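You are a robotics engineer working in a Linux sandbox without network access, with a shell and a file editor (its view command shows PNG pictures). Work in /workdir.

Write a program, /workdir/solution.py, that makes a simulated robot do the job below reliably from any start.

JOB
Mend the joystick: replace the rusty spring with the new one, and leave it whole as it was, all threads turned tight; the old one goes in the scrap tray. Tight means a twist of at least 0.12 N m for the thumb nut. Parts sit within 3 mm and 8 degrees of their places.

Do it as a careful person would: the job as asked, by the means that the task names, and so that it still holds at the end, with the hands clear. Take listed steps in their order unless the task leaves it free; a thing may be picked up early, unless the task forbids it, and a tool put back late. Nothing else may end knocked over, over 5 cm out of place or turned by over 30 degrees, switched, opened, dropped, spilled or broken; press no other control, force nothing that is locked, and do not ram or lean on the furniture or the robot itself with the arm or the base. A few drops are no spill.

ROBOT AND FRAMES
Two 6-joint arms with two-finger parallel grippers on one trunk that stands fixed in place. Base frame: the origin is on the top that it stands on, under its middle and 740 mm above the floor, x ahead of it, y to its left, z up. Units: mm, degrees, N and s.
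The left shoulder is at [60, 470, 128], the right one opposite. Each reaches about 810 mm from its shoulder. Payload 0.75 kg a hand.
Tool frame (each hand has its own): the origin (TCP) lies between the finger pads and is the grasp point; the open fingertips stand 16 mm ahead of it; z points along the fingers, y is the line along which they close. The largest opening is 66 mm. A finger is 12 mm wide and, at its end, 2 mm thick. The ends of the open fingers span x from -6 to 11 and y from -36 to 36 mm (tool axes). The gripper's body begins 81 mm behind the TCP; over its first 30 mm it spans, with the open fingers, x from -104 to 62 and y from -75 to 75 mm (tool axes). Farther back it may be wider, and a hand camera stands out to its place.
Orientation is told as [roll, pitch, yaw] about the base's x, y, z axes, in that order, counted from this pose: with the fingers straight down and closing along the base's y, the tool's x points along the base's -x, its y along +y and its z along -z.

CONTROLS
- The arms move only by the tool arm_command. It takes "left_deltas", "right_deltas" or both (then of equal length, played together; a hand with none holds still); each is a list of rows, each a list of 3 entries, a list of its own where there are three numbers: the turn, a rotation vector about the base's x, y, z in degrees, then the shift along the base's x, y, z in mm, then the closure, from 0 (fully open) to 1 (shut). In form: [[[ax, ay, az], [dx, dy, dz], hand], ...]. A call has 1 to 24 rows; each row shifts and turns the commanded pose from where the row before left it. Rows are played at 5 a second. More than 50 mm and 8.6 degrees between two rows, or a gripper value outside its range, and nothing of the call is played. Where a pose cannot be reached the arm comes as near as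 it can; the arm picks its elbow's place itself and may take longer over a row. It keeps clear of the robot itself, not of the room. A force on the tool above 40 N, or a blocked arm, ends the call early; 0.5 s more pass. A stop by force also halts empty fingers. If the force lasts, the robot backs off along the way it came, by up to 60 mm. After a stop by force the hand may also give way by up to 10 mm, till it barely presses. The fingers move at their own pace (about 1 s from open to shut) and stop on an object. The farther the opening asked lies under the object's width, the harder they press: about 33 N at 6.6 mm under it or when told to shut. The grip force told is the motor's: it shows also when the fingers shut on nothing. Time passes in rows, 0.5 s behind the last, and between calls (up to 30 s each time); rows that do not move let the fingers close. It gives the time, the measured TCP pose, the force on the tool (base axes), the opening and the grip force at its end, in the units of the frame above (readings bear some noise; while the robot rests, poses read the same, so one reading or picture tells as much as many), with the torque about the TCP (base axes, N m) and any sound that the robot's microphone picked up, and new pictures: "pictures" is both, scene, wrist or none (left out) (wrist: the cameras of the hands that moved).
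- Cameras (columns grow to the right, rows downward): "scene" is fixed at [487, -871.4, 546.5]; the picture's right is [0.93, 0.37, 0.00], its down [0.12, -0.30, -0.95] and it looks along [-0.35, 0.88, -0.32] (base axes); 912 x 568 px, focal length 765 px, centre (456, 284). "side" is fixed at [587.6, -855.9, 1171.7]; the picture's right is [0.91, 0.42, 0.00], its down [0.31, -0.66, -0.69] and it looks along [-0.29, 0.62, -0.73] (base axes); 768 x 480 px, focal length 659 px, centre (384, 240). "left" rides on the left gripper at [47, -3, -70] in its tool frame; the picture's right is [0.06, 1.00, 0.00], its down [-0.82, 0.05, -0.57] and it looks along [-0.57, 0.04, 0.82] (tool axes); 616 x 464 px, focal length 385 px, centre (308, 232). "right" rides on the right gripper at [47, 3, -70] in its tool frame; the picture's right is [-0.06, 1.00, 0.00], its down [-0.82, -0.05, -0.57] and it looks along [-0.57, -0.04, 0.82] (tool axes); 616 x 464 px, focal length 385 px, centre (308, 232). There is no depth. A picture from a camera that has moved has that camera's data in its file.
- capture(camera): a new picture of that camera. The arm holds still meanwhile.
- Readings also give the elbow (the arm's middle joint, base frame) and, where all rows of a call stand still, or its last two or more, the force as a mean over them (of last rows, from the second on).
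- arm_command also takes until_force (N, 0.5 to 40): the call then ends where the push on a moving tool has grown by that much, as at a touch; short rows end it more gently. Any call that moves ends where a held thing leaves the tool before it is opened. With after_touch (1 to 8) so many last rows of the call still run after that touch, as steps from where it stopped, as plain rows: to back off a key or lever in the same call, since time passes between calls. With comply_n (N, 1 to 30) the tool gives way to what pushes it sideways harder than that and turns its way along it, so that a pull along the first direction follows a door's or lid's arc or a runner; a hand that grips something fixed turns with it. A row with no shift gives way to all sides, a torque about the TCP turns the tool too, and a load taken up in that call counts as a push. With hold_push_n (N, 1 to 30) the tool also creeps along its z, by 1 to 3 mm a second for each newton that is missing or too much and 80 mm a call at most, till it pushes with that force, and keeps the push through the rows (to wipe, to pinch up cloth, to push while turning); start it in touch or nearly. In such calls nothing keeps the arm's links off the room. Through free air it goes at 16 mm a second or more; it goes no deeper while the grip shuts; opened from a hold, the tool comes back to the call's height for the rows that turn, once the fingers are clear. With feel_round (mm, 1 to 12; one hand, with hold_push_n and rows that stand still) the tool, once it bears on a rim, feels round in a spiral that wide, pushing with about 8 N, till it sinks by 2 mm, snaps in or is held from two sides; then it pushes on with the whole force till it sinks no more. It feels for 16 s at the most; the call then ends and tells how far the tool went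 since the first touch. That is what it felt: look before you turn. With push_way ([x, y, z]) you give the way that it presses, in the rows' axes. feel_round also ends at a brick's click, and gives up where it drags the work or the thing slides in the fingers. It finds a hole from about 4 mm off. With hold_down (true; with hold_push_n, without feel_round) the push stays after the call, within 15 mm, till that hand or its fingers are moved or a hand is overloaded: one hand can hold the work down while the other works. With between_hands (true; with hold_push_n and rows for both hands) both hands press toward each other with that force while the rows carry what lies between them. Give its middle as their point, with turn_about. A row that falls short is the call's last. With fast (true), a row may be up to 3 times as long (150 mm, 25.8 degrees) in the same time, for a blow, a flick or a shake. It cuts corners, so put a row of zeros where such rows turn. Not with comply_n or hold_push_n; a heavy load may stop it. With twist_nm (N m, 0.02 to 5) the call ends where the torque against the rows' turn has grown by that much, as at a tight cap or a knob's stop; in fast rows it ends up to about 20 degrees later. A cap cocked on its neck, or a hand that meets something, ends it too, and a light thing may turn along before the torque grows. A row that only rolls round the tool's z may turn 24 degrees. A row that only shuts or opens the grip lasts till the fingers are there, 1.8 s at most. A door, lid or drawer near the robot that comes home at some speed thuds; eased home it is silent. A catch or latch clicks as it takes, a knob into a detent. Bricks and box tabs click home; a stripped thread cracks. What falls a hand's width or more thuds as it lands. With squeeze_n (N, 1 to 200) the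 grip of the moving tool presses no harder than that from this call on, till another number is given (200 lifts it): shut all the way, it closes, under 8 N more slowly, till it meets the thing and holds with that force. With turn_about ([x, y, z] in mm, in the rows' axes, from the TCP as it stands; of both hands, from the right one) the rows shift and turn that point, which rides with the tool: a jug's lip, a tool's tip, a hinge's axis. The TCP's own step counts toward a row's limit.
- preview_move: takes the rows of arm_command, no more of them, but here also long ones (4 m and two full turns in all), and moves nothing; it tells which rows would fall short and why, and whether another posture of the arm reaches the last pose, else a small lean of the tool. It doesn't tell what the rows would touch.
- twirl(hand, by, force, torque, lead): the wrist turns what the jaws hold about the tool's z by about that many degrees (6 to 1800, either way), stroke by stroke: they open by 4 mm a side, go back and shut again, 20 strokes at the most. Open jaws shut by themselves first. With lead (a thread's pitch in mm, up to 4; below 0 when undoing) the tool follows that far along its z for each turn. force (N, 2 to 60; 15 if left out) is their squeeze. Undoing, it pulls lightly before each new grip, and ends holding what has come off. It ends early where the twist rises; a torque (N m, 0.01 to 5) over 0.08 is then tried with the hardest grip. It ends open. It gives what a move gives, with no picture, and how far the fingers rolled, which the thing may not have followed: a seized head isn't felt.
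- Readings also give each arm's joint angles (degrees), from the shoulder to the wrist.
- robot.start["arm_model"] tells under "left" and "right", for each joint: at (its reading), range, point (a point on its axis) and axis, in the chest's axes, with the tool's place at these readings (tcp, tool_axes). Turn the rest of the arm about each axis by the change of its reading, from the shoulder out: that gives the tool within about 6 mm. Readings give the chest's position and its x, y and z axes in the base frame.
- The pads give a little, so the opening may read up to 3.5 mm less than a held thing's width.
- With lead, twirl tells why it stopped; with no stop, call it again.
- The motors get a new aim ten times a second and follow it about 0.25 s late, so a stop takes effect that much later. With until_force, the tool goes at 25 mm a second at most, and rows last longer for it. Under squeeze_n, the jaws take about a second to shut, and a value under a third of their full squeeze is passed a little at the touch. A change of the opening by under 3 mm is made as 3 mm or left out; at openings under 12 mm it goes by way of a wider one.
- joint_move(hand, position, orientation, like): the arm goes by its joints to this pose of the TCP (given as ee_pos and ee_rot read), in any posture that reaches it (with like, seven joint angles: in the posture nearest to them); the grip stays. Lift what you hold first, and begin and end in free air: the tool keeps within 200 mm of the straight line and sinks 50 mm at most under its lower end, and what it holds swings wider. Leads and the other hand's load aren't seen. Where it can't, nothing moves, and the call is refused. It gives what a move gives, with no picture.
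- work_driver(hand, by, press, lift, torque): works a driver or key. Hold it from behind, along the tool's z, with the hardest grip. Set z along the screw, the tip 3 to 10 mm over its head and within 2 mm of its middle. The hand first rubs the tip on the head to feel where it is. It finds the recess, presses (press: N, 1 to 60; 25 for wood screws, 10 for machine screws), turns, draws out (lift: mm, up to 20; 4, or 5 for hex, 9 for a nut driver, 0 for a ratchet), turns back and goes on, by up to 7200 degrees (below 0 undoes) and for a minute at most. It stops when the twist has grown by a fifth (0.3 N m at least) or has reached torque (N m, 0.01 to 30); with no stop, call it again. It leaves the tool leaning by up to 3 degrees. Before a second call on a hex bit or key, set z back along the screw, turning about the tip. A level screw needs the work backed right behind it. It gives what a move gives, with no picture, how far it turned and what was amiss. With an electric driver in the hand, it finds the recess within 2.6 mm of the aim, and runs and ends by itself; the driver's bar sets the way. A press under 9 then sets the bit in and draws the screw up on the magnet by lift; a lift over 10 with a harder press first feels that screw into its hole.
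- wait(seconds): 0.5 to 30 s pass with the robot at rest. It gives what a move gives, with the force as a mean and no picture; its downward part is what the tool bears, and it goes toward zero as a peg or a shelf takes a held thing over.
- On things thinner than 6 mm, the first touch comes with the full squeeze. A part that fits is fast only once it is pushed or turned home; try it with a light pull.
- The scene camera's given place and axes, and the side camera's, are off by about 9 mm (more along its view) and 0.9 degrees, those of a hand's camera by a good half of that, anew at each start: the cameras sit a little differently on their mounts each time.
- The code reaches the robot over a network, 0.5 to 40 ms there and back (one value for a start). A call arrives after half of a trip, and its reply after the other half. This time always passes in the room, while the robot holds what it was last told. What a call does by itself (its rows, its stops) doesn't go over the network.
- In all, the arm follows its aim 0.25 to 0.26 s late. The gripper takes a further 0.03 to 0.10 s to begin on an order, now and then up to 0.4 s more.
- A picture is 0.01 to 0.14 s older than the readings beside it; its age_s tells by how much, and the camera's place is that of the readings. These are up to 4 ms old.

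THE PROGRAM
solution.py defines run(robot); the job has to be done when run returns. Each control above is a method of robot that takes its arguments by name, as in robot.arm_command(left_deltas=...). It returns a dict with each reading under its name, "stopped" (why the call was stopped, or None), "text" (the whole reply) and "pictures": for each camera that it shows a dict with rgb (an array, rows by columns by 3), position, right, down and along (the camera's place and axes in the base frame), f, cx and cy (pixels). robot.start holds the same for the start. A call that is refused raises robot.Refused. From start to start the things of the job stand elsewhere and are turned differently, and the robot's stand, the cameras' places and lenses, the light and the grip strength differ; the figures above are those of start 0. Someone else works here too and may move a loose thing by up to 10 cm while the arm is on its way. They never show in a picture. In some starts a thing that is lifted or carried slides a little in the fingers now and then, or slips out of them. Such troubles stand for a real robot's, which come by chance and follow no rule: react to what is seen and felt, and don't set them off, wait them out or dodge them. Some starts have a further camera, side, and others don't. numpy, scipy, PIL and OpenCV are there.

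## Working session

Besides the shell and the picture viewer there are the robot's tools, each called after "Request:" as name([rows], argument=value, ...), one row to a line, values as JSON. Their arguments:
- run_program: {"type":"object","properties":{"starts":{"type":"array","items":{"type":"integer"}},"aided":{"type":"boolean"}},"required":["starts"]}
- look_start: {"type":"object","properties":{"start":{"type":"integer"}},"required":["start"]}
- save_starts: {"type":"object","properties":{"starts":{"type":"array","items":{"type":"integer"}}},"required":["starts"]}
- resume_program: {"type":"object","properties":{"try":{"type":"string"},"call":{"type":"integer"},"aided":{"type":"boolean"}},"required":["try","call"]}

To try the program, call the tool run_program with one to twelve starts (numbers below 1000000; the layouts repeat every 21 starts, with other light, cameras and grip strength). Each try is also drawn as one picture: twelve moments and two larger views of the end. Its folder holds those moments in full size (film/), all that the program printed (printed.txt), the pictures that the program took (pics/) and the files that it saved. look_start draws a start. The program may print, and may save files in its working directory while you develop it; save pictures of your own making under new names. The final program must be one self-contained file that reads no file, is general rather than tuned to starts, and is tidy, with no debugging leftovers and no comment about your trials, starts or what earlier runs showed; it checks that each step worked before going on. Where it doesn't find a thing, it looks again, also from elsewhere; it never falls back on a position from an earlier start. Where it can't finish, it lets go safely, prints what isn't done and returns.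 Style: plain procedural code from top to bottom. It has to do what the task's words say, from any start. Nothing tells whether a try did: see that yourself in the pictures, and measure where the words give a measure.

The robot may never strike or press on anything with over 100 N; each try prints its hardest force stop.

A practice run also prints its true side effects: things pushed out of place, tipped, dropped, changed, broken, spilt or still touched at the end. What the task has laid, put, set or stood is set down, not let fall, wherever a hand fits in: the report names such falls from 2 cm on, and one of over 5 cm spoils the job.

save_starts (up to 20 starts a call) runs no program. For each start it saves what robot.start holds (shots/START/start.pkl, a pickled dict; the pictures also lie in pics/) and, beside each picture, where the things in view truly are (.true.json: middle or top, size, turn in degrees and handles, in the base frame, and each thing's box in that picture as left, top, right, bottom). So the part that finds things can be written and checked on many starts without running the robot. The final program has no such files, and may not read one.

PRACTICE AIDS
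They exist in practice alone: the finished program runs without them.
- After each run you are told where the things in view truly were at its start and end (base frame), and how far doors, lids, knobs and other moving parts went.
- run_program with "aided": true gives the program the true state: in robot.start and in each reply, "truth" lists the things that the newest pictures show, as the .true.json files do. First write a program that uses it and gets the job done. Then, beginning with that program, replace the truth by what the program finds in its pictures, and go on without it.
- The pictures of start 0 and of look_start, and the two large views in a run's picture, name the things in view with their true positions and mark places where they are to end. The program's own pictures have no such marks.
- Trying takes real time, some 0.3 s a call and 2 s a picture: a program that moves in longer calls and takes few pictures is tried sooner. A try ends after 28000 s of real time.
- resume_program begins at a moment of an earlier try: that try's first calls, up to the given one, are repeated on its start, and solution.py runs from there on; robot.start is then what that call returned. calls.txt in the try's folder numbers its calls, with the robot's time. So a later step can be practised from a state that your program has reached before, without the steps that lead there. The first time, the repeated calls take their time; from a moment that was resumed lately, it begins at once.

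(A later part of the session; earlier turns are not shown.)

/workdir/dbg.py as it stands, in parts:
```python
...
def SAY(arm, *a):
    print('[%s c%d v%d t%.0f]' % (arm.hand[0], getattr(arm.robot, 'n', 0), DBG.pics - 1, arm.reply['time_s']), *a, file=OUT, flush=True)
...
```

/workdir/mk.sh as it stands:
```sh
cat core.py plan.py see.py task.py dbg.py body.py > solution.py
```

Request:
run_program(starts=[112,113,114,115,116,117,118,119,120,121,122,123])

```text
start 112: the program ran to its end; ended at 1411 s after 1017 calls; force stops 0; side effects: none; picture: runs/048_start112/film.png
truly, at the start (base frame, mm): new spring middle [143.0, 226.0, 15.0], turned 92.0 degrees; spring cup middle [150.0, 100.0, 88.0], turned -90.0 degrees; spacer collar middle [150.0, 100.0, 104.0], turned -90.0 degrees; hand rest middle [150.0, 100.0, 120.0], turned -90.0 degrees; rubber grip middle [150.0, 100.0, 158.0], turned -90.0 degrees; stick head middle [148.0, 100.0, 204.0], turned -90.0 degrees; thumb nut middle [150.0, 100.0, 229.0], turned -90.0 degrees; end cap middle [150.0, 100.0, 246.0], turned -90.0 degrees; rusty spring middle [150.0, 100.0, 65.0], turned -90.0 degrees; scrap top [80.0, -200.0, 4.0], turned -90.0 degrees; joystick leaflet middle [390.0, 277.0, 133.0], turned -89.0 degrees; pliers middle [453.0, -443.0, 8.0], turned -75.0 degrees; torch middle [600.0, -400.0, 22.0], turned -100.0 degrees
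truly, at the end (base frame, mm): new spring middle [150.0, 100.0, 65.0], turned -136.0 degrees; spring cup middle [150.0, 100.0, 88.0], turned -89.0 degrees; spacer collar middle [150.0, 101.0, 104.0], turned -89.0 degrees; hand rest middle [150.0, 100.0, 120.0], turned -90.0 degrees; rubber grip middle [150.0, 101.0, 158.0], turned -90.0 degrees; stick head middle [148.0, 101.0, 204.0], turned -90.0 degrees; thumb nut middle [150.0, 100.0, 229.0], turned 53.0 degrees; end cap middle [150.0, 100.0, 246.0], turned -93.0 degrees; rusty spring middle [80.0, -200.0, 19.0], turned -41.0 degrees; scrap top [80.0, -200.0, 4.0], turned -90.0 degrees; joystick leaflet middle [390.0, 277.0, 133.0], turned -89.0 degrees; pliers middle [453.0, -443.0, 8.0], turned -75.0 degrees
The joystick is mended.

start 113: the program ran to its end; ended at 1432 s after 1025 calls; force stops 0; side effects: none; picture: runs/048_start113/film.png
truly, at the start (base frame, mm): new spring middle [21.0, 267.0, 15.0], turned -41.0 degrees; spring cup middle [150.0, 100.0, 88.0], turned -90.0 degrees; hand rest middle [150.0, 100.0, 120.0], turned -90.0 degrees; rubber grip middle [150.0, 100.0, 158.0], turned -90.0 degrees; stick head middle [148.0, 100.0, 204.0], turned -90.0 degrees; thumb nut middle [150.0, 100.0, 229.0], turned -90.0 degrees; end cap middle [150.0, 100.0, 246.0], turned -90.0 degrees; rusty spring middle [150.0, 100.0, 65.0], turned -90.0 degrees; scrap top [80.0, -200.0, 4.0], turned -90.0 degrees; joystick leaflet middle [370.0, 342.0, 133.0], turned -83.0 degrees; pliers middle [453.0, -443.0, 8.0], turned -75.0 degrees; joystick base middle [150.0, 100.0, 123.0], turned -90.0 degrees; torch middle [600.0, -400.0, 22.0], turned -100.0 degrees
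truly, at the end (base frame, mm): new spring middle [151.0, 105.0, 65.0], turned -109.0 degrees; spring cup middle [152.0, 105.0, 88.0], turned -98.0 degrees; hand rest middle [151.0, 104.0, 120.0], turned -89.0 degrees; rubber grip middle [151.0, 104.0, 158.0], turned -89.0 degrees; stick head middle [150.0, 104.0, 204.0], turned -90.0 degrees; thumb nut middle [151.0, 104.0, 229.0], turned 122.0 degrees; end cap middle [151.0, 104.0, 246.0], turned -96.0 degrees; rusty spring middle [80.0, -200.0, 19.0], turned -40.0 degrees; scrap top [80.0, -200.0, 4.0], turned -90.0 degrees; joystick leaflet middle [370.0, 342.0, 133.0], turned -83.0 degrees; pliers middle [453.0, -443.0, 8.0], turned -75.0 degrees
The joystick is mended.

start 114: the program ran to its end; ended at 1512 s after 1102 calls; force stops 0; side effects: none; picture: runs/048_start114/film.png
truly, at the start (base frame, mm): new spring middle [265.0, -185.0, 15.0], turned 167.0 degrees; spring cup middle [150.0, 100.0, 88.0], turned 90.0 degrees; spacer collar middle [150.0, 100.0, 104.0], turned 90.0 degrees; hand rest middle [150.0, 100.0, 120.0], turned 90.0 degrees; rubber grip middle [150.0, 100.0, 158.0], turned 90.0 degrees; stick head middle [152.0, 100.0, 204.0], turned 90.0 degrees; thumb nut middle [150.0, 100.0, 229.0], turned 90.0 degrees; end cap middle [150.0, 100.0, 246.0], turned 90.0 degrees; rusty spring middle [150.0, 100.0, 65.0], turned 90.0 degrees; scrap top [220.0, 400.0, 4.0], turned 90.0 degrees; scrap tray middle [220.0, 400.0, 13.0], turned 90.0 degrees; joystick base middle [150.0, 100.0, 123.0], turned 90.0 degrees
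truly, at the end (base frame, mm): new spring middle [151.0, 105.0, 65.0], turned 56.0 degrees; spring cup middle [149.0, 106.0, 88.0], turned 80.0 degrees; spacer collar middle [149.0, 106.0, 104.0], turned 80.0 degrees; hand rest middle [149.0, 106.0, 120.0], turned 91.0 degrees; rubber grip middle [149.0, 106.0, 158.0], turned 91.0 degrees; stick head middle [150.0, 106.0, 204.0], turned 91.0 degrees; thumb nut middle [149.0, 106.0, 229.0], turned -50.0 degrees; end cap middle [149.0, 106.0, 246.0], turned 100.0 degrees; rusty spring middle [219.0, 400.0, 19.0], turned 90.0 degrees; scrap top [220.0, 400.0, 4.0], turned 90.0 degrees; scrap tray middle [220.0, 400.0, 13.0], turned 90.0 degrees
The joystick is mended.

start 115: the program ran to its end; ended at 1440 s after 1053 calls; force stops 0; side effects: none; picture: runs/048_start115/film.png
truly, at the start (base frame, mm): new spring middle [-2.0, 213.0, 15.0], turned -1.0 degrees; spring cup middle [150.0, 100.0, 88.0], turned -90.0 degrees; hand rest middle [150.0, 100.0, 120.0], turned -90.0 degrees; rubber grip middle [150.0, 100.0, 158.0], turned -90.0 degrees; stick head middle [148.0, 100.0, 204.0], turned -90.0 degrees; thumb nut middle [150.0, 100.0, 229.0], turned -90.0 degrees; end cap middle [150.0, 100.0, 246.0], turned -90.0 degrees; rusty spring middle [150.0, 100.0, 65.0], turned -90.0 degrees; scrap top [80.0, -200.0, 4.0], turned -90.0 degrees; pliers middle [453.0, -443.0, 8.0], turned -75.0 degrees; joystick leaflet middle [490.0, 379.0, 133.0], turned -73.0 degrees; torch middle [600.0, -400.0, 22.0], turned -100.0 degrees; joystick base middle [150.0, 100.0, 123.0], turned -90.0 degrees
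truly, at the end (base frame, mm): new spring middle [147.0, 105.0, 65.0], turned -14.0 degrees; spring cup middle [148.0, 104.0, 88.0], turned -92.0 degrees; hand rest middle [148.0, 104.0, 120.0], turned -92.0 degrees; rubber grip middle [147.0, 104.0, 158.0], turned -91.0 degrees; stick head middle [147.0, 104.0, 204.0], turned -92.0 degrees; thumb nut middle [148.0, 104.0, 229.0], turned 115.0 degrees; end cap middle [148.0, 104.0, 246.0], turned -54.0 degrees; rusty spring middle [82.0, -198.0, 19.0], turned -40.0 degrees; scrap top [80.0, -200.0, 4.0], turned -90.0 degrees; joystick leaflet middle [490.0, 379.0, 133.0], turned -73.0 degrees; pliers middle [453.0, -443.0, 8.0], turned -75.0 degrees
Looking for the rest, which is not where it was.
The joystick is mended.

start 116: the program ran to its end; ended at 1378 s after 1000 calls; force stops 0; side effects: none; picture: runs/048_start116/film.png
truly, at the start (base frame, mm): new spring middle [139.0, 313.0, 15.0], turned 41.0 degrees; spring cup middle [150.0, 100.0, 88.0], turned -90.0 degrees; spacer collar middle [150.0, 100.0, 104.0], turned -90.0 degrees; hand rest middle [150.0, 100.0, 120.0], turned -90.0 degrees; rubber grip middle [150.0, 100.0, 158.0], turned -90.0 degrees; stick head middle [148.0, 100.0, 204.0], turned -90.0 degrees; thumb nut middle [150.0, 100.0, 229.0], turned -90.0 degrees; end cap middle [150.0, 100.0, 246.0], turned -90.0 degrees; rusty spring middle [150.0, 100.0, 65.0], turned -90.0 degrees; pliers middle [453.0, -443.0, 8.0], turned -75.0 degrees; joystick leaflet middle [416.0, 468.0, 133.0], turned -99.0 degrees; joystick base middle [150.0, 100.0, 123.0], turned -90.0 degrees; torch middle [600.0, -400.0, 22.0], turned -100.0 degrees
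truly, at the end (base frame, mm): new spring middle [150.0, 106.0, 65.0], turned -179.0 degrees; spring cup middle [149.0, 106.0, 88.0], turned -90.0 degrees; hand rest middle [149.0, 106.0, 120.0], turned -90.0 degrees; rubber grip middle [150.0, 106.0, 158.0], turned -90.0 degrees; stick head middle [148.0, 106.0, 204.0], turned -90.0 degrees; thumb nut middle [149.0, 106.0, 229.0], turned 127.0 degrees; end cap middle [149.0, 106.0, 246.0], turned -43.0 degrees; rusty spring middle [79.0, -201.0, 19.0], turned -42.0 degrees; scrap top [80.0, -200.0, 4.0], turned -90.0 degrees; joystick leaflet middle [416.0, 468.0, 133.0], turned -99.0 degrees; pliers middle [453.0, -443.0, 8.0], turned -75.0 degrees
The joystick is mended.

start 117: the program ran to its end; ended at 1395 s after 1016 calls; force stops 0; side effects: none; picture: runs/048_start117/film.png
truly, at the start (base frame, mm): new spring middle [22.0, 242.0, 15.0], turned -6.0 degrees; spring cup middle [150.0, 100.0, 88.0], turned -90.0 degrees; spacer collar middle [150.0, 100.0, 104.0], turned -90.0 degrees; hand rest middle [150.0, 100.0, 120.0], turned -90.0 degrees; rubber grip middle [150.0, 100.0, 158.0], turned -90.0 degrees; stick head middle [148.0, 100.0, 204.0], turned -90.0 degrees; thumb nut middle [150.0, 100.0, 229.0], turned -90.0 degrees; end cap middle [150.0, 100.0, 246.0], turned -90.0 degrees; rusty spring middle [150.0, 100.0, 65.0], turned -90.0 degrees; scrap top [80.0, -200.0, 4.0], turned -90.0 degrees; pliers middle [453.0, -443.0, 8.0], turned -75.0 degrees; joystick leaflet middle [425.0, 496.0, 133.0], turned -91.0 degrees; torch middle [600.0, -400.0, 22.0], turned -100.0 degrees
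truly, at the end (base frame, mm): new spring middle [148.0, 106.0, 65.0], turned 114.0 degrees; spring cup middle [149.0, 107.0, 88.0], turned -92.0 degrees; spacer collar middle [148.0, 106.0, 104.0], turned -92.0 degrees; hand rest middle [148.0, 106.0, 120.0], turned -91.0 degrees; rubber grip middle [149.0, 105.0, 158.0], turned -91.0 degrees; stick head middle [147.0, 106.0, 204.0], turned -91.0 degrees; thumb nut middle [148.0, 106.0, 229.0], turned 147.0 degrees; end cap middle [148.0, 106.0, 246.0], turned -62.0 degrees; rusty spring middle [80.0, -199.0, 19.0], turned -43.0 degrees; scrap top [80.0, -200.0, 4.0], turned -90.0 degrees; joystick leaflet middle [425.0, 496.0, 133.0], turned -91.0 degrees; pliers middle [453.0, -443.0, 8.0], turned -75.0 degrees
The joystick is mended.

start 118: the program ran to its end; ended at 1525 s after 1097 calls; force stops 0; side effects: none; picture: runs/048_start118/film.png
truly, at the start (base frame, mm): new spring middle [25.0, 151.0, 15.0], turned 126.0 degrees; spring cup middle [150.0, 50.0, 88.0], turned -90.0 degrees; spacer collar middle [150.0, 50.0, 104.0], turned -90.0 degrees; hand rest middle [150.0, 50.0, 120.0], turned -90.0 degrees; rubber grip middle [150.0, 50.0, 158.0], turned -90.0 degrees; stick head middle [148.0, 50.0, 204.0], turned -90.0 degrees; thumb nut middle [150.0, 50.0, 229.0], turned -90.0 degrees; end cap middle [150.0, 50.0, 246.0], turned -90.0 degrees; rusty spring middle [150.0, 50.0, 65.0], turned -90.0 degrees; scrap top [80.0, -250.0, 4.0], turned -90.0 degrees; pliers middle [453.0, -493.0, 8.0], turned -75.0 degrees; joystick leaflet middle [380.0, 416.0, 133.0], turned -92.0 degrees; joystick base middle [150.0, 50.0, 123.0], turned -90.0 degrees; torch middle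 [600.0, -450.0, 22.0], turned -100.0 degrees; scrap tray middle [80.0, -250.0, 13.0], turned -90.0 degrees
truly, at the end (base frame, mm): new spring middle [149.0, 55.0, 65.0], turned -48.0 degrees; spring cup middle [150.0, 54.0, 88.0], turned -88.0 degrees; spacer collar middle [150.0, 54.0, 104.0], turned -98.0 degrees; hand rest middle [149.0, 54.0, 120.0], turned -90.0 degrees; rubber grip middle [149.0, 54.0, 158.0], turned -90.0 degrees; stick head middle [148.0, 54.0, 204.0], turned -91.0 degrees; thumb nut middle [149.0, 54.0, 229.0], turned 114.0 degrees; end cap middle [149.0, 54.0, 246.0], turned 147.0 degrees; rusty spring middle [79.0, -251.0, 19.0], turned -60.0 degrees; scrap top [80.0, -250.0, 4.0], turned -90.0 degrees; joystick leaflet middle [380.0, 416.0, 133.0], turned -92.0 degrees; pliers middle [453.0, -493.0, 8.0], turned -75.0 degrees
The joystick is mended.

start 119: the program ran to its end; ended at 1360 s after 988 calls; force stops 0; side effects: none; picture: runs/048_start119/film.png
truly, at the start (base frame, mm): new spring middle [50.0, 335.0, 15.0], turned -113.0 degrees; spring cup middle [150.0, 100.0, 88.0], turned -90.0 degrees; spacer collar middle [150.0, 100.0, 104.0], turned -90.0 degrees; hand rest middle [150.0, 100.0, 120.0], turned -90.0 degrees; rubber grip middle [150.0, 100.0, 158.0], turned -90.0 degrees; stick head middle [148.0, 100.0, 204.0], turned -90.0 degrees; thumb nut middle [150.0, 100.0, 229.0], turned -90.0 degrees; end cap middle [150.0, 100.0, 246.0], turned -90.0 degrees; rusty spring middle [150.0, 100.0, 65.0], turned -90.0 degrees; scrap top [80.0, -200.0, 4.0], turned -90.0 degrees; joystick leaflet middle [457.0, 339.0, 133.0], turned -79.0 degrees; pliers middle [453.0, -443.0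, 8.0], turned -75.0 degrees; torch middle [600.0, -400.0, 22.0], turned -100.0 degrees
truly, at the end (base frame, mm): new spring middle [135.0, 124.0, 65.0], turned -24.0 degrees; spring cup middle [136.0, 125.0, 88.0], turned -112.0 degrees; spacer collar middle [136.0, 125.0, 104.0], turned -110.0 degrees; hand rest middle [136.0, 125.0, 120.0], turned -100.0 degrees; rubber grip middle [136.0, 125.0, 158.0], turned -100.0 degrees; stick head middle [135.0, 124.0, 204.0], turned -99.0 degrees; thumb nut middle [136.0, 124.0, 229.0], turned 118.0 degrees; end cap middle [136.0, 124.0, 246.0], turned -76.0 degrees; rusty spring middle [80.0, -200.0, 19.0], turned -40.0 degrees; scrap top [80.0, -200.0, 4.0], turned -90.0 degrees; joystick leaflet middle [457.0, 339.0, 133.0], turned -79.0 degrees; pliers middle [453.0, -443.0, 8.0], turned -75.0 degrees
The joystick is mended.

start 120: the program ran to its end; ended at 1417 s after 1014 calls; force stops 0; side effects: none; picture: runs/048_start120/film.png
truly, at the start (base frame, mm): new spring middle [180.0, 198.0, 15.0], turned -91.0 degrees; spring cup middle [150.0, 50.0, 88.0], turned -90.0 degrees; spacer collar middle [150.0, 50.0, 104.0], turned -90.0 degrees; hand rest middle [150.0, 50.0, 120.0], turned -90.0 degrees; rubber grip middle [150.0, 50.0, 158.0], turned -90.0 degrees; stick head middle [148.0, 50.0, 204.0], turned -90.0 degrees; thumb nut middle [150.0, 50.0, 229.0], turned -90.0 degrees; end cap middle [150.0, 50.0, 246.0], turned -90.0 degrees; rusty spring middle [150.0, 50.0, 65.0], turned -90.0 degrees; scrap top [80.0, -250.0, 4.0], turned -90.0 degrees; pliers middle [453.0, -493.0, 8.0], turned -75.0 degrees; joystick leaflet middle [427.0, 370.0, 133.0], turned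 -74.0 degrees; joystick base middle [150.0, 50.0, 123.0], turned -90.0 degrees; torch middle [600.0, -450.0, 22.0], turned -100.0 degrees; scrap tray middle [80.0, -250.0, 13.0], turned -90.0 degrees
truly, at the end (base frame, mm): new spring middle [150.0, 53.0, 65.0], turned -120.0 degrees; spring cup middle [150.0, 53.0, 88.0], turned -92.0 degrees; spacer collar middle [150.0, 53.0, 104.0], turned -85.0 degrees; hand rest middle [150.0, 53.0, 120.0], turned -87.0 degrees; rubber grip middle [150.0, 53.0, 158.0], turned -87.0 degrees; stick head middle [148.0, 53.0, 204.0], turned -87.0 degrees; thumb nut middle [150.0, 53.0, 229.0], turned 112.0 degrees; end cap middle [150.0, 53.0, 246.0], turned -80.0 degrees; rusty spring middle [80.0, -251.0, 19.0], turned -54.0 degrees; scrap top [80.0, -250.0, 4.0], turned -90.0 degrees; joystick leaflet middle [427.0, 370.0, 133.0], turned -74.0 degrees; pliers middle [453.0, -493.0, 8.0], turned -75.0 degrees
The joystick is mended.

start 121: the program ran to its end; ended at 1457 s after 1046 calls; force stops 0; side effects: none; picture: runs/048_start121/film.png
truly, at the start (base frame, mm): new spring middle [23.0, 99.0, 15.0], turned 114.0 degrees; spring cup middle [150.0, 100.0, 88.0], turned -90.0 degrees; spacer collar middle [150.0, 100.0, 104.0], turned -90.0 degrees; hand rest middle [150.0, 100.0, 120.0], turned -90.0 degrees; rubber grip middle [150.0, 100.0, 158.0], turned -90.0 degrees; stick head middle [148.0, 100.0, 204.0], turned -90.0 degrees; thumb nut middle [150.0, 100.0, 229.0], turned -90.0 degrees; end cap middle [150.0, 100.0, 246.0], turned -90.0 degrees; rusty spring middle [150.0, 100.0, 65.0], turned -90.0 degrees; scrap top [80.0, -200.0, 4.0], turned -90.0 degrees; pliers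 middle [453.0, -443.0, 8.0], turned -75.0 degrees; joystick leaflet middle [419.0, 481.0, 133.0], turned -98.0 degrees; joystick base middle [150.0, 100.0, 123.0], turned -90.0 degrees; torch middle [600.0, -400.0, 22.0], turned -100.0 degrees
truly, at the end (base frame, mm): new spring middle [152.0, 105.0, 65.0], turned -24.0 degrees; spring cup middle [150.0, 106.0, 88.0], turned -94.0 degrees; spacer collar middle [150.0, 107.0, 104.0], turned -88.0 degrees; hand rest middle [150.0, 107.0, 120.0], turned -89.0 degrees; rubber grip middle [150.0, 107.0, 158.0], turned -89.0 degrees; stick head middle [148.0, 106.0, 204.0], turned -89.0 degrees; thumb nut middle [150.0, 106.0, 229.0], turned 159.0 degrees; end cap middle [150.0, 106.0, 246.0], turned -85.0 degrees; rusty spring middle [80.0, -200.0, 19.0], turned -41.0 degrees; scrap top [80.0, -200.0, 4.0], turned -90.0 degrees; joystick leaflet middle [419.0, 481.0, 133.0], turned -98.0 degrees; pliers middle [453.0, -443.0, 8.0], turned -75.0 degrees
Looking for the head, which is not where it was.
The joystick is mended.

start 122: the program ran to its end; ended at 1368 s after 979 calls; force stops 0; side effects: none; picture: runs/048_start122/film.png
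truly, at the start (base frame, mm): new spring middle [126.0, 249.0, 15.0], turned -22.0 degrees; spring cup middle [150.0, 100.0, 88.0], turned -90.0 degrees; spacer collar middle [150.0, 100.0, 104.0], turned -90.0 degrees; hand rest middle [150.0, 100.0, 120.0], turned -90.0 degrees; rubber grip middle [150.0, 100.0, 158.0], turned -90.0 degrees; stick head middle [148.0, 100.0, 204.0], turned -90.0 degrees; thumb nut middle [150.0, 100.0, 229.0], turned -90.0 degrees; end cap middle [150.0, 100.0, 246.0], turned -90.0 degrees; rusty spring middle [150.0, 100.0, 65.0], turned -90.0 degrees; scrap top [80.0, -200.0, 4.0], turned -90.0 degrees; joystick leaflet middle [398.0, 259.0, 133.0], turned -99.0 degrees; pliers middle [453.0, -443.0, 8.0], turned -75.0 degrees; joystick base middle [150.0, 100.0, 123.0], turned -90.0 degrees; torch middle [600.0, -400.0, 22.0], turned -100.0 degrees
truly, at the end (base frame, mm): new spring middle [153.0, 104.0, 65.0], turned 131.0 degrees; spring cup middle [153.0, 105.0, 88.0], turned -92.0 degrees; spacer collar middle [153.0, 104.0, 104.0], turned -101.0 degrees; hand rest middle [153.0, 105.0, 120.0], turned -89.0 degrees; rubber grip middle [153.0, 106.0, 158.0], turned -88.0 degrees; stick head middle [152.0, 105.0, 204.0], turned -88.0 degrees; thumb nut middle [153.0, 105.0, 229.0], turned -115.0 degrees; end cap middle [153.0, 105.0, 246.0], turned -60.0 degrees; rusty spring middle [80.0, -200.0, 19.0], turned -45.0 degrees; scrap top [80.0, -200.0, 4.0], turned -90.0 degrees; joystick leaflet middle [398.0, 259.0, 133.0], turned -99.0 degrees; pliers middle [453.0, -443.0, 8.0], turned -75.0 degrees
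The joystick is mended.

start 123: the program ran to its end; ended at 1345 s after 973 calls; force stops 0; side effects: none; picture: runs/048_start123/film.png
truly, at the start (base frame, mm): new spring middle [23.0, 336.0, 15.0], turned -165.0 degrees; spring cup middle [150.0, 100.0, 88.0], turned -90.0 degrees; spacer collar middle [150.0, 100.0, 104.0], turned -90.0 degrees; hand rest middle [150.0, 100.0, 120.0], turned -90.0 degrees; rubber grip middle [150.0, 100.0, 158.0], turned -90.0 degrees; stick head middle [148.0, 100.0, 204.0], turned -90.0 degrees; thumb nut middle [150.0, 100.0, 229.0], turned -90.0 degrees; end cap middle [150.0, 100.0, 246.0], turned -90.0 degrees; rusty spring middle [150.0, 100.0, 65.0], turned -90.0 degrees; scrap top [80.0, -200.0, 4.0], turned -90.0 degrees; pliers middle [453.0, -443.0, 8.0], turned -75.0 degrees; joystick leaflet middle [418.0, 413.0, 133.0], turned -78.0 degrees; torch middle [600.0, -400.0, 22.0], turned -100.0 degrees
truly, at the end (base frame, mm): new spring middle [151.0, 104.0, 65.0], turned -63.0 degrees; spring cup middle [151.0, 105.0, 88.0], turned -89.0 degrees; spacer collar middle [151.0, 105.0, 104.0], turned -107.0 degrees; hand rest middle [151.0, 105.0, 120.0], turned -88.0 degrees; rubber grip middle [151.0, 105.0, 158.0], turned -89.0 degrees; stick head middle [149.0, 105.0, 204.0], turned -89.0 degrees; thumb nut middle [151.0, 104.0, 229.0], turned 100.0 degrees; end cap middle [151.0, 104.0, 246.0], turned -150.0 degrees; rusty spring middle [79.0, -200.0, 19.0], turned -41.0 degrees; scrap top [80.0, -200.0, 4.0], turned -90.0 degrees; joystick leaflet middle [418.0, 413.0, 133.0], turned -78.0 degrees; pliers middle [453.0, -443.0, 8.0], turned -75.0 degrees
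The joystick is mended.
```

View /workdir/runs/048_start119/film.png

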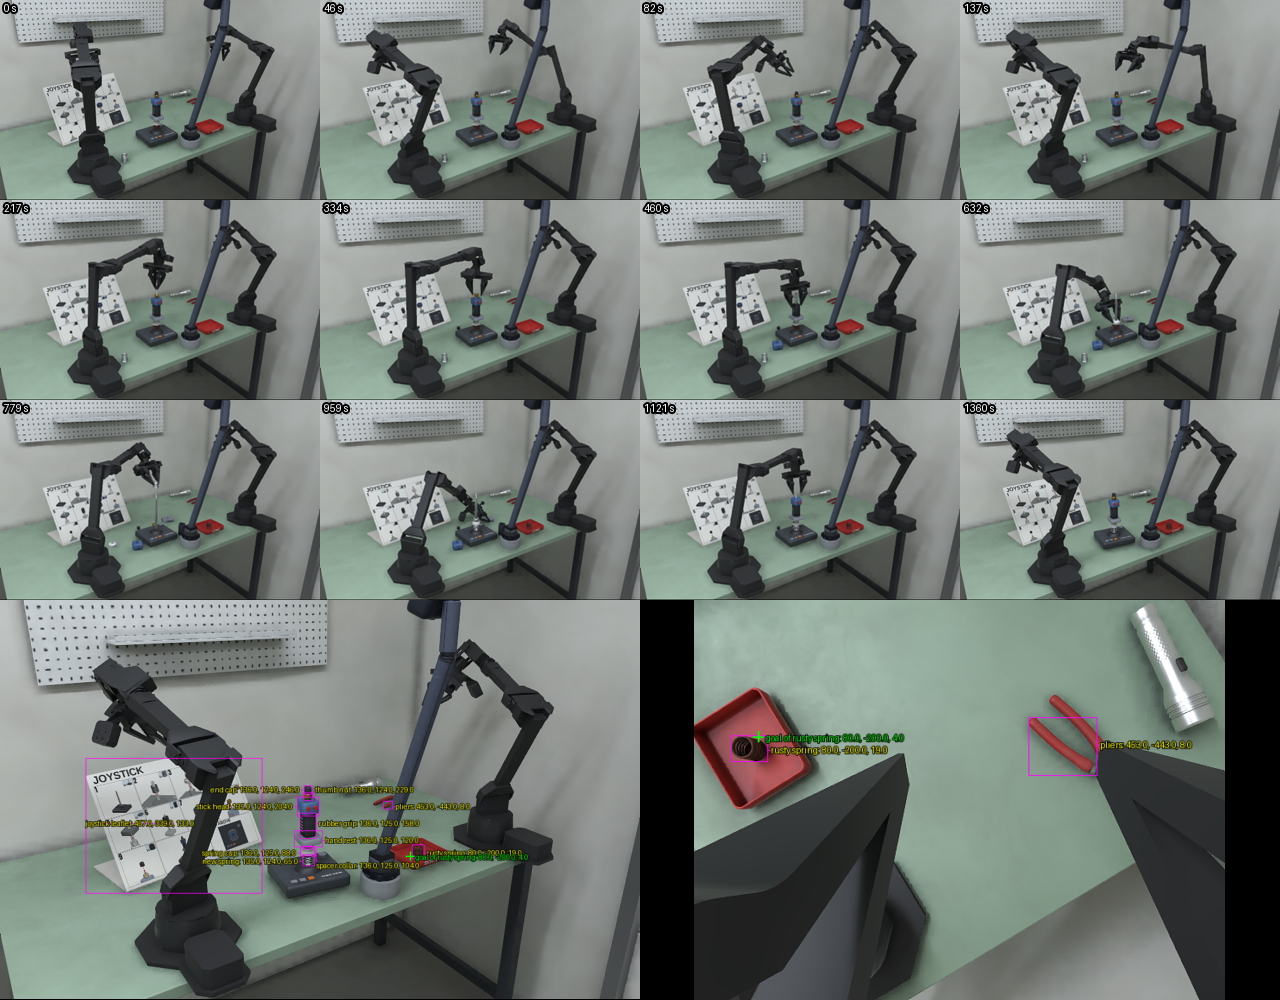

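```bash
cd /workdir; ls runs/048_start119 runs/048_start119/film | head -40; ls runs/048_start119/pics | head -5; ls runs/048_start119/pics | wc -l; sed -n '900,905p' runs/048_start119/calls.txt | cut -c1-300
```

```text
runs/048_start119:
calls.txt
film
film.png
pics
printed.txt
solution.py

runs/048_start119/film:
00_0s.png
01_46s.png
02_82s.png
03_137s.png
04_217s.png
05_334s.png
06_460s.png
07_632s.png
08_779s.png
09_959s.png
10_1121s.png
11_1360s.png
000_left.json
000_left.png
000_right.json
000_right.png
000_scene.json
262
900 1240.1 s arm_command
901 1243.5 s arm_command
902 1244.2 s arm_command
903 1244.2 s capture
904 1245.5 s arm_command
905 1246.5 s arm_command
```

```bash
cd /workdir && cp tmp/body_main.py body.py && cat >> body.py <<'E'
_look = look
LASTBASE = [None]
def look(arm):
    f = arm.robot.r.capture
    class Spy:
        def __getattr__(s, name):
            return getattr(real, name)
        def capture(s, **k):
            r = real.capture(**k)
            for t in r.get('truth', []):
                if t['name'] == 'joystick base' and (t['centre'][:2], t['yaw']) != LASTBASE[0]:
                    LASTBASE[0] = t['centre'][:2], t['yaw']
                    SAY(arm, 'BASE', *LASTBASE[0], 'tilt', t['tilt'])
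            return r
    real, arm.robot.r = arm.robot.r, Spy()
    try: return _look(arm)
    finally: arm.robot.r = real
E
cp body.py tmp/body_base.py; sh mk.sh
```

```text
(no output)
```

Request:
run_program(starts=[119,106], aided=true)

```text
start 119: the program ran to its end; ended at 1343 s after 995 calls; force stops 0; side effects: none; picture: runs/049_start119/film.png
truly, at the start (base frame, mm): new spring middle [50.0, 335.0, 15.0], turned -113.0 degrees; spring cup middle [150.0, 100.0, 88.0], turned -90.0 degrees; spacer collar middle [150.0, 100.0, 104.0], turned -90.0 degrees; hand rest middle [150.0, 100.0, 120.0], turned -90.0 degrees; rubber grip middle [150.0, 100.0, 158.0], turned -90.0 degrees; stick head middle [148.0, 100.0, 204.0], turned -90.0 degrees; thumb nut middle [150.0, 100.0, 229.0], turned -90.0 degrees; end cap middle [150.0, 100.0, 246.0], turned -90.0 degrees; rusty spring middle [150.0, 100.0, 65.0], turned -90.0 degrees; scrap top [80.0, -200.0, 4.0], turned -90.0 degrees; joystick leaflet middle [457.0, 339.0, 133.0], turned -79.0 degrees; pliers middle [453.0, -443.0, 8.0], turned -75.0 degrees; torch middle [600.0, -400.0, 22.0], turned -100.0 degrees
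truly, at the end (base frame, mm): new spring middle [148.0, 105.0, 65.0], turned -16.0 degrees; spring cup middle [148.0, 103.0, 88.0], turned -92.0 degrees; spacer collar middle [148.0, 103.0, 104.0], turned -102.0 degrees; hand rest middle [148.0, 103.0, 120.0], turned -91.0 degrees; rubber grip middle [148.0, 103.0, 158.0], turned -92.0 degrees; stick head middle [146.0, 103.0, 204.0], turned -91.0 degrees; thumb nut middle [148.0, 103.0, 229.0], turned 127.0 degrees; end cap middle [148.0, 103.0, 246.0], turned -80.0 degrees; rusty spring middle [80.0, -199.0, 19.0], turned -41.0 degrees; scrap top [80.0, -200.0, 4.0], turned -90.0 degrees; joystick leaflet middle [457.0, 339.0, 133.0], turned -79.0 degrees; pliers middle [453.0, -443.0, 8.0], turned -75.0 degrees
done True 991

start 106: the program ran to its end; ended at 1367 s after 1026 calls; force stops 0; side effects: none; picture: runs/049_start106/film.png
truly, at the start (base frame, mm): new spring middle [22.0, 248.0, 15.0], turned -38.0 degrees; spring cup middle [150.0, 100.0, 88.0], turned -90.0 degrees; spacer collar middle [150.0, 100.0, 104.0], turned -90.0 degrees; hand rest middle [150.0, 100.0, 120.0], turned -90.0 degrees; rubber grip middle [150.0, 100.0, 158.0], turned -90.0 degrees; stick head middle [148.0, 100.0, 204.0], turned -90.0 degrees; thumb nut middle [150.0, 100.0, 229.0], turned -90.0 degrees; end cap middle [150.0, 100.0, 246.0], turned -90.0 degrees; rusty spring middle [150.0, 100.0, 65.0], turned -90.0 degrees; scrap top [80.0, -200.0, 4.0], turned -90.0 degrees; joystick leaflet middle [484.0, 341.0, 133.0], turned -96.0 degrees; pliers middle [453.0, -443.0, 8.0], turned -75.0 degrees; torch middle [600.0, -400.0, 22.0], turned -100.0 degrees; joystick base middle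 [150.0, 100.0, 123.0], turned -90.0 degrees
truly, at the end (base frame, mm): new spring middle [152.0, 113.0, 65.0], turned -22.0 degrees; spring cup middle [151.0, 113.0, 88.0], turned -95.0 degrees; spacer collar middle [151.0, 113.0, 104.0], turned -95.0 degrees; hand rest middle [151.0, 113.0, 120.0], turned -96.0 degrees; rubber grip middle [151.0, 113.0, 158.0], turned -96.0 degrees; stick head middle [150.0, 113.0, 204.0], turned -96.0 degrees; thumb nut middle [152.0, 112.0, 229.0], turned 118.0 degrees; end cap middle [152.0, 112.0, 246.0], turned -85.0 degrees; rusty spring middle [80.0, -200.0, 19.0], turned -42.0 degrees; scrap top [80.0, -200.0, 4.0], turned -90.0 degrees; joystick leaflet middle [484.0, 341.0, 133.0], turned -96.0 degrees; pliers middle [453.0, -443.0, 8.0], turned -75.0 degrees
Looking for the new spring, which is not where it was.
done True 1022
[l c575 v75 t778] hunted new spring [52.7 62.5 0. 0. 0. -0. ]
```

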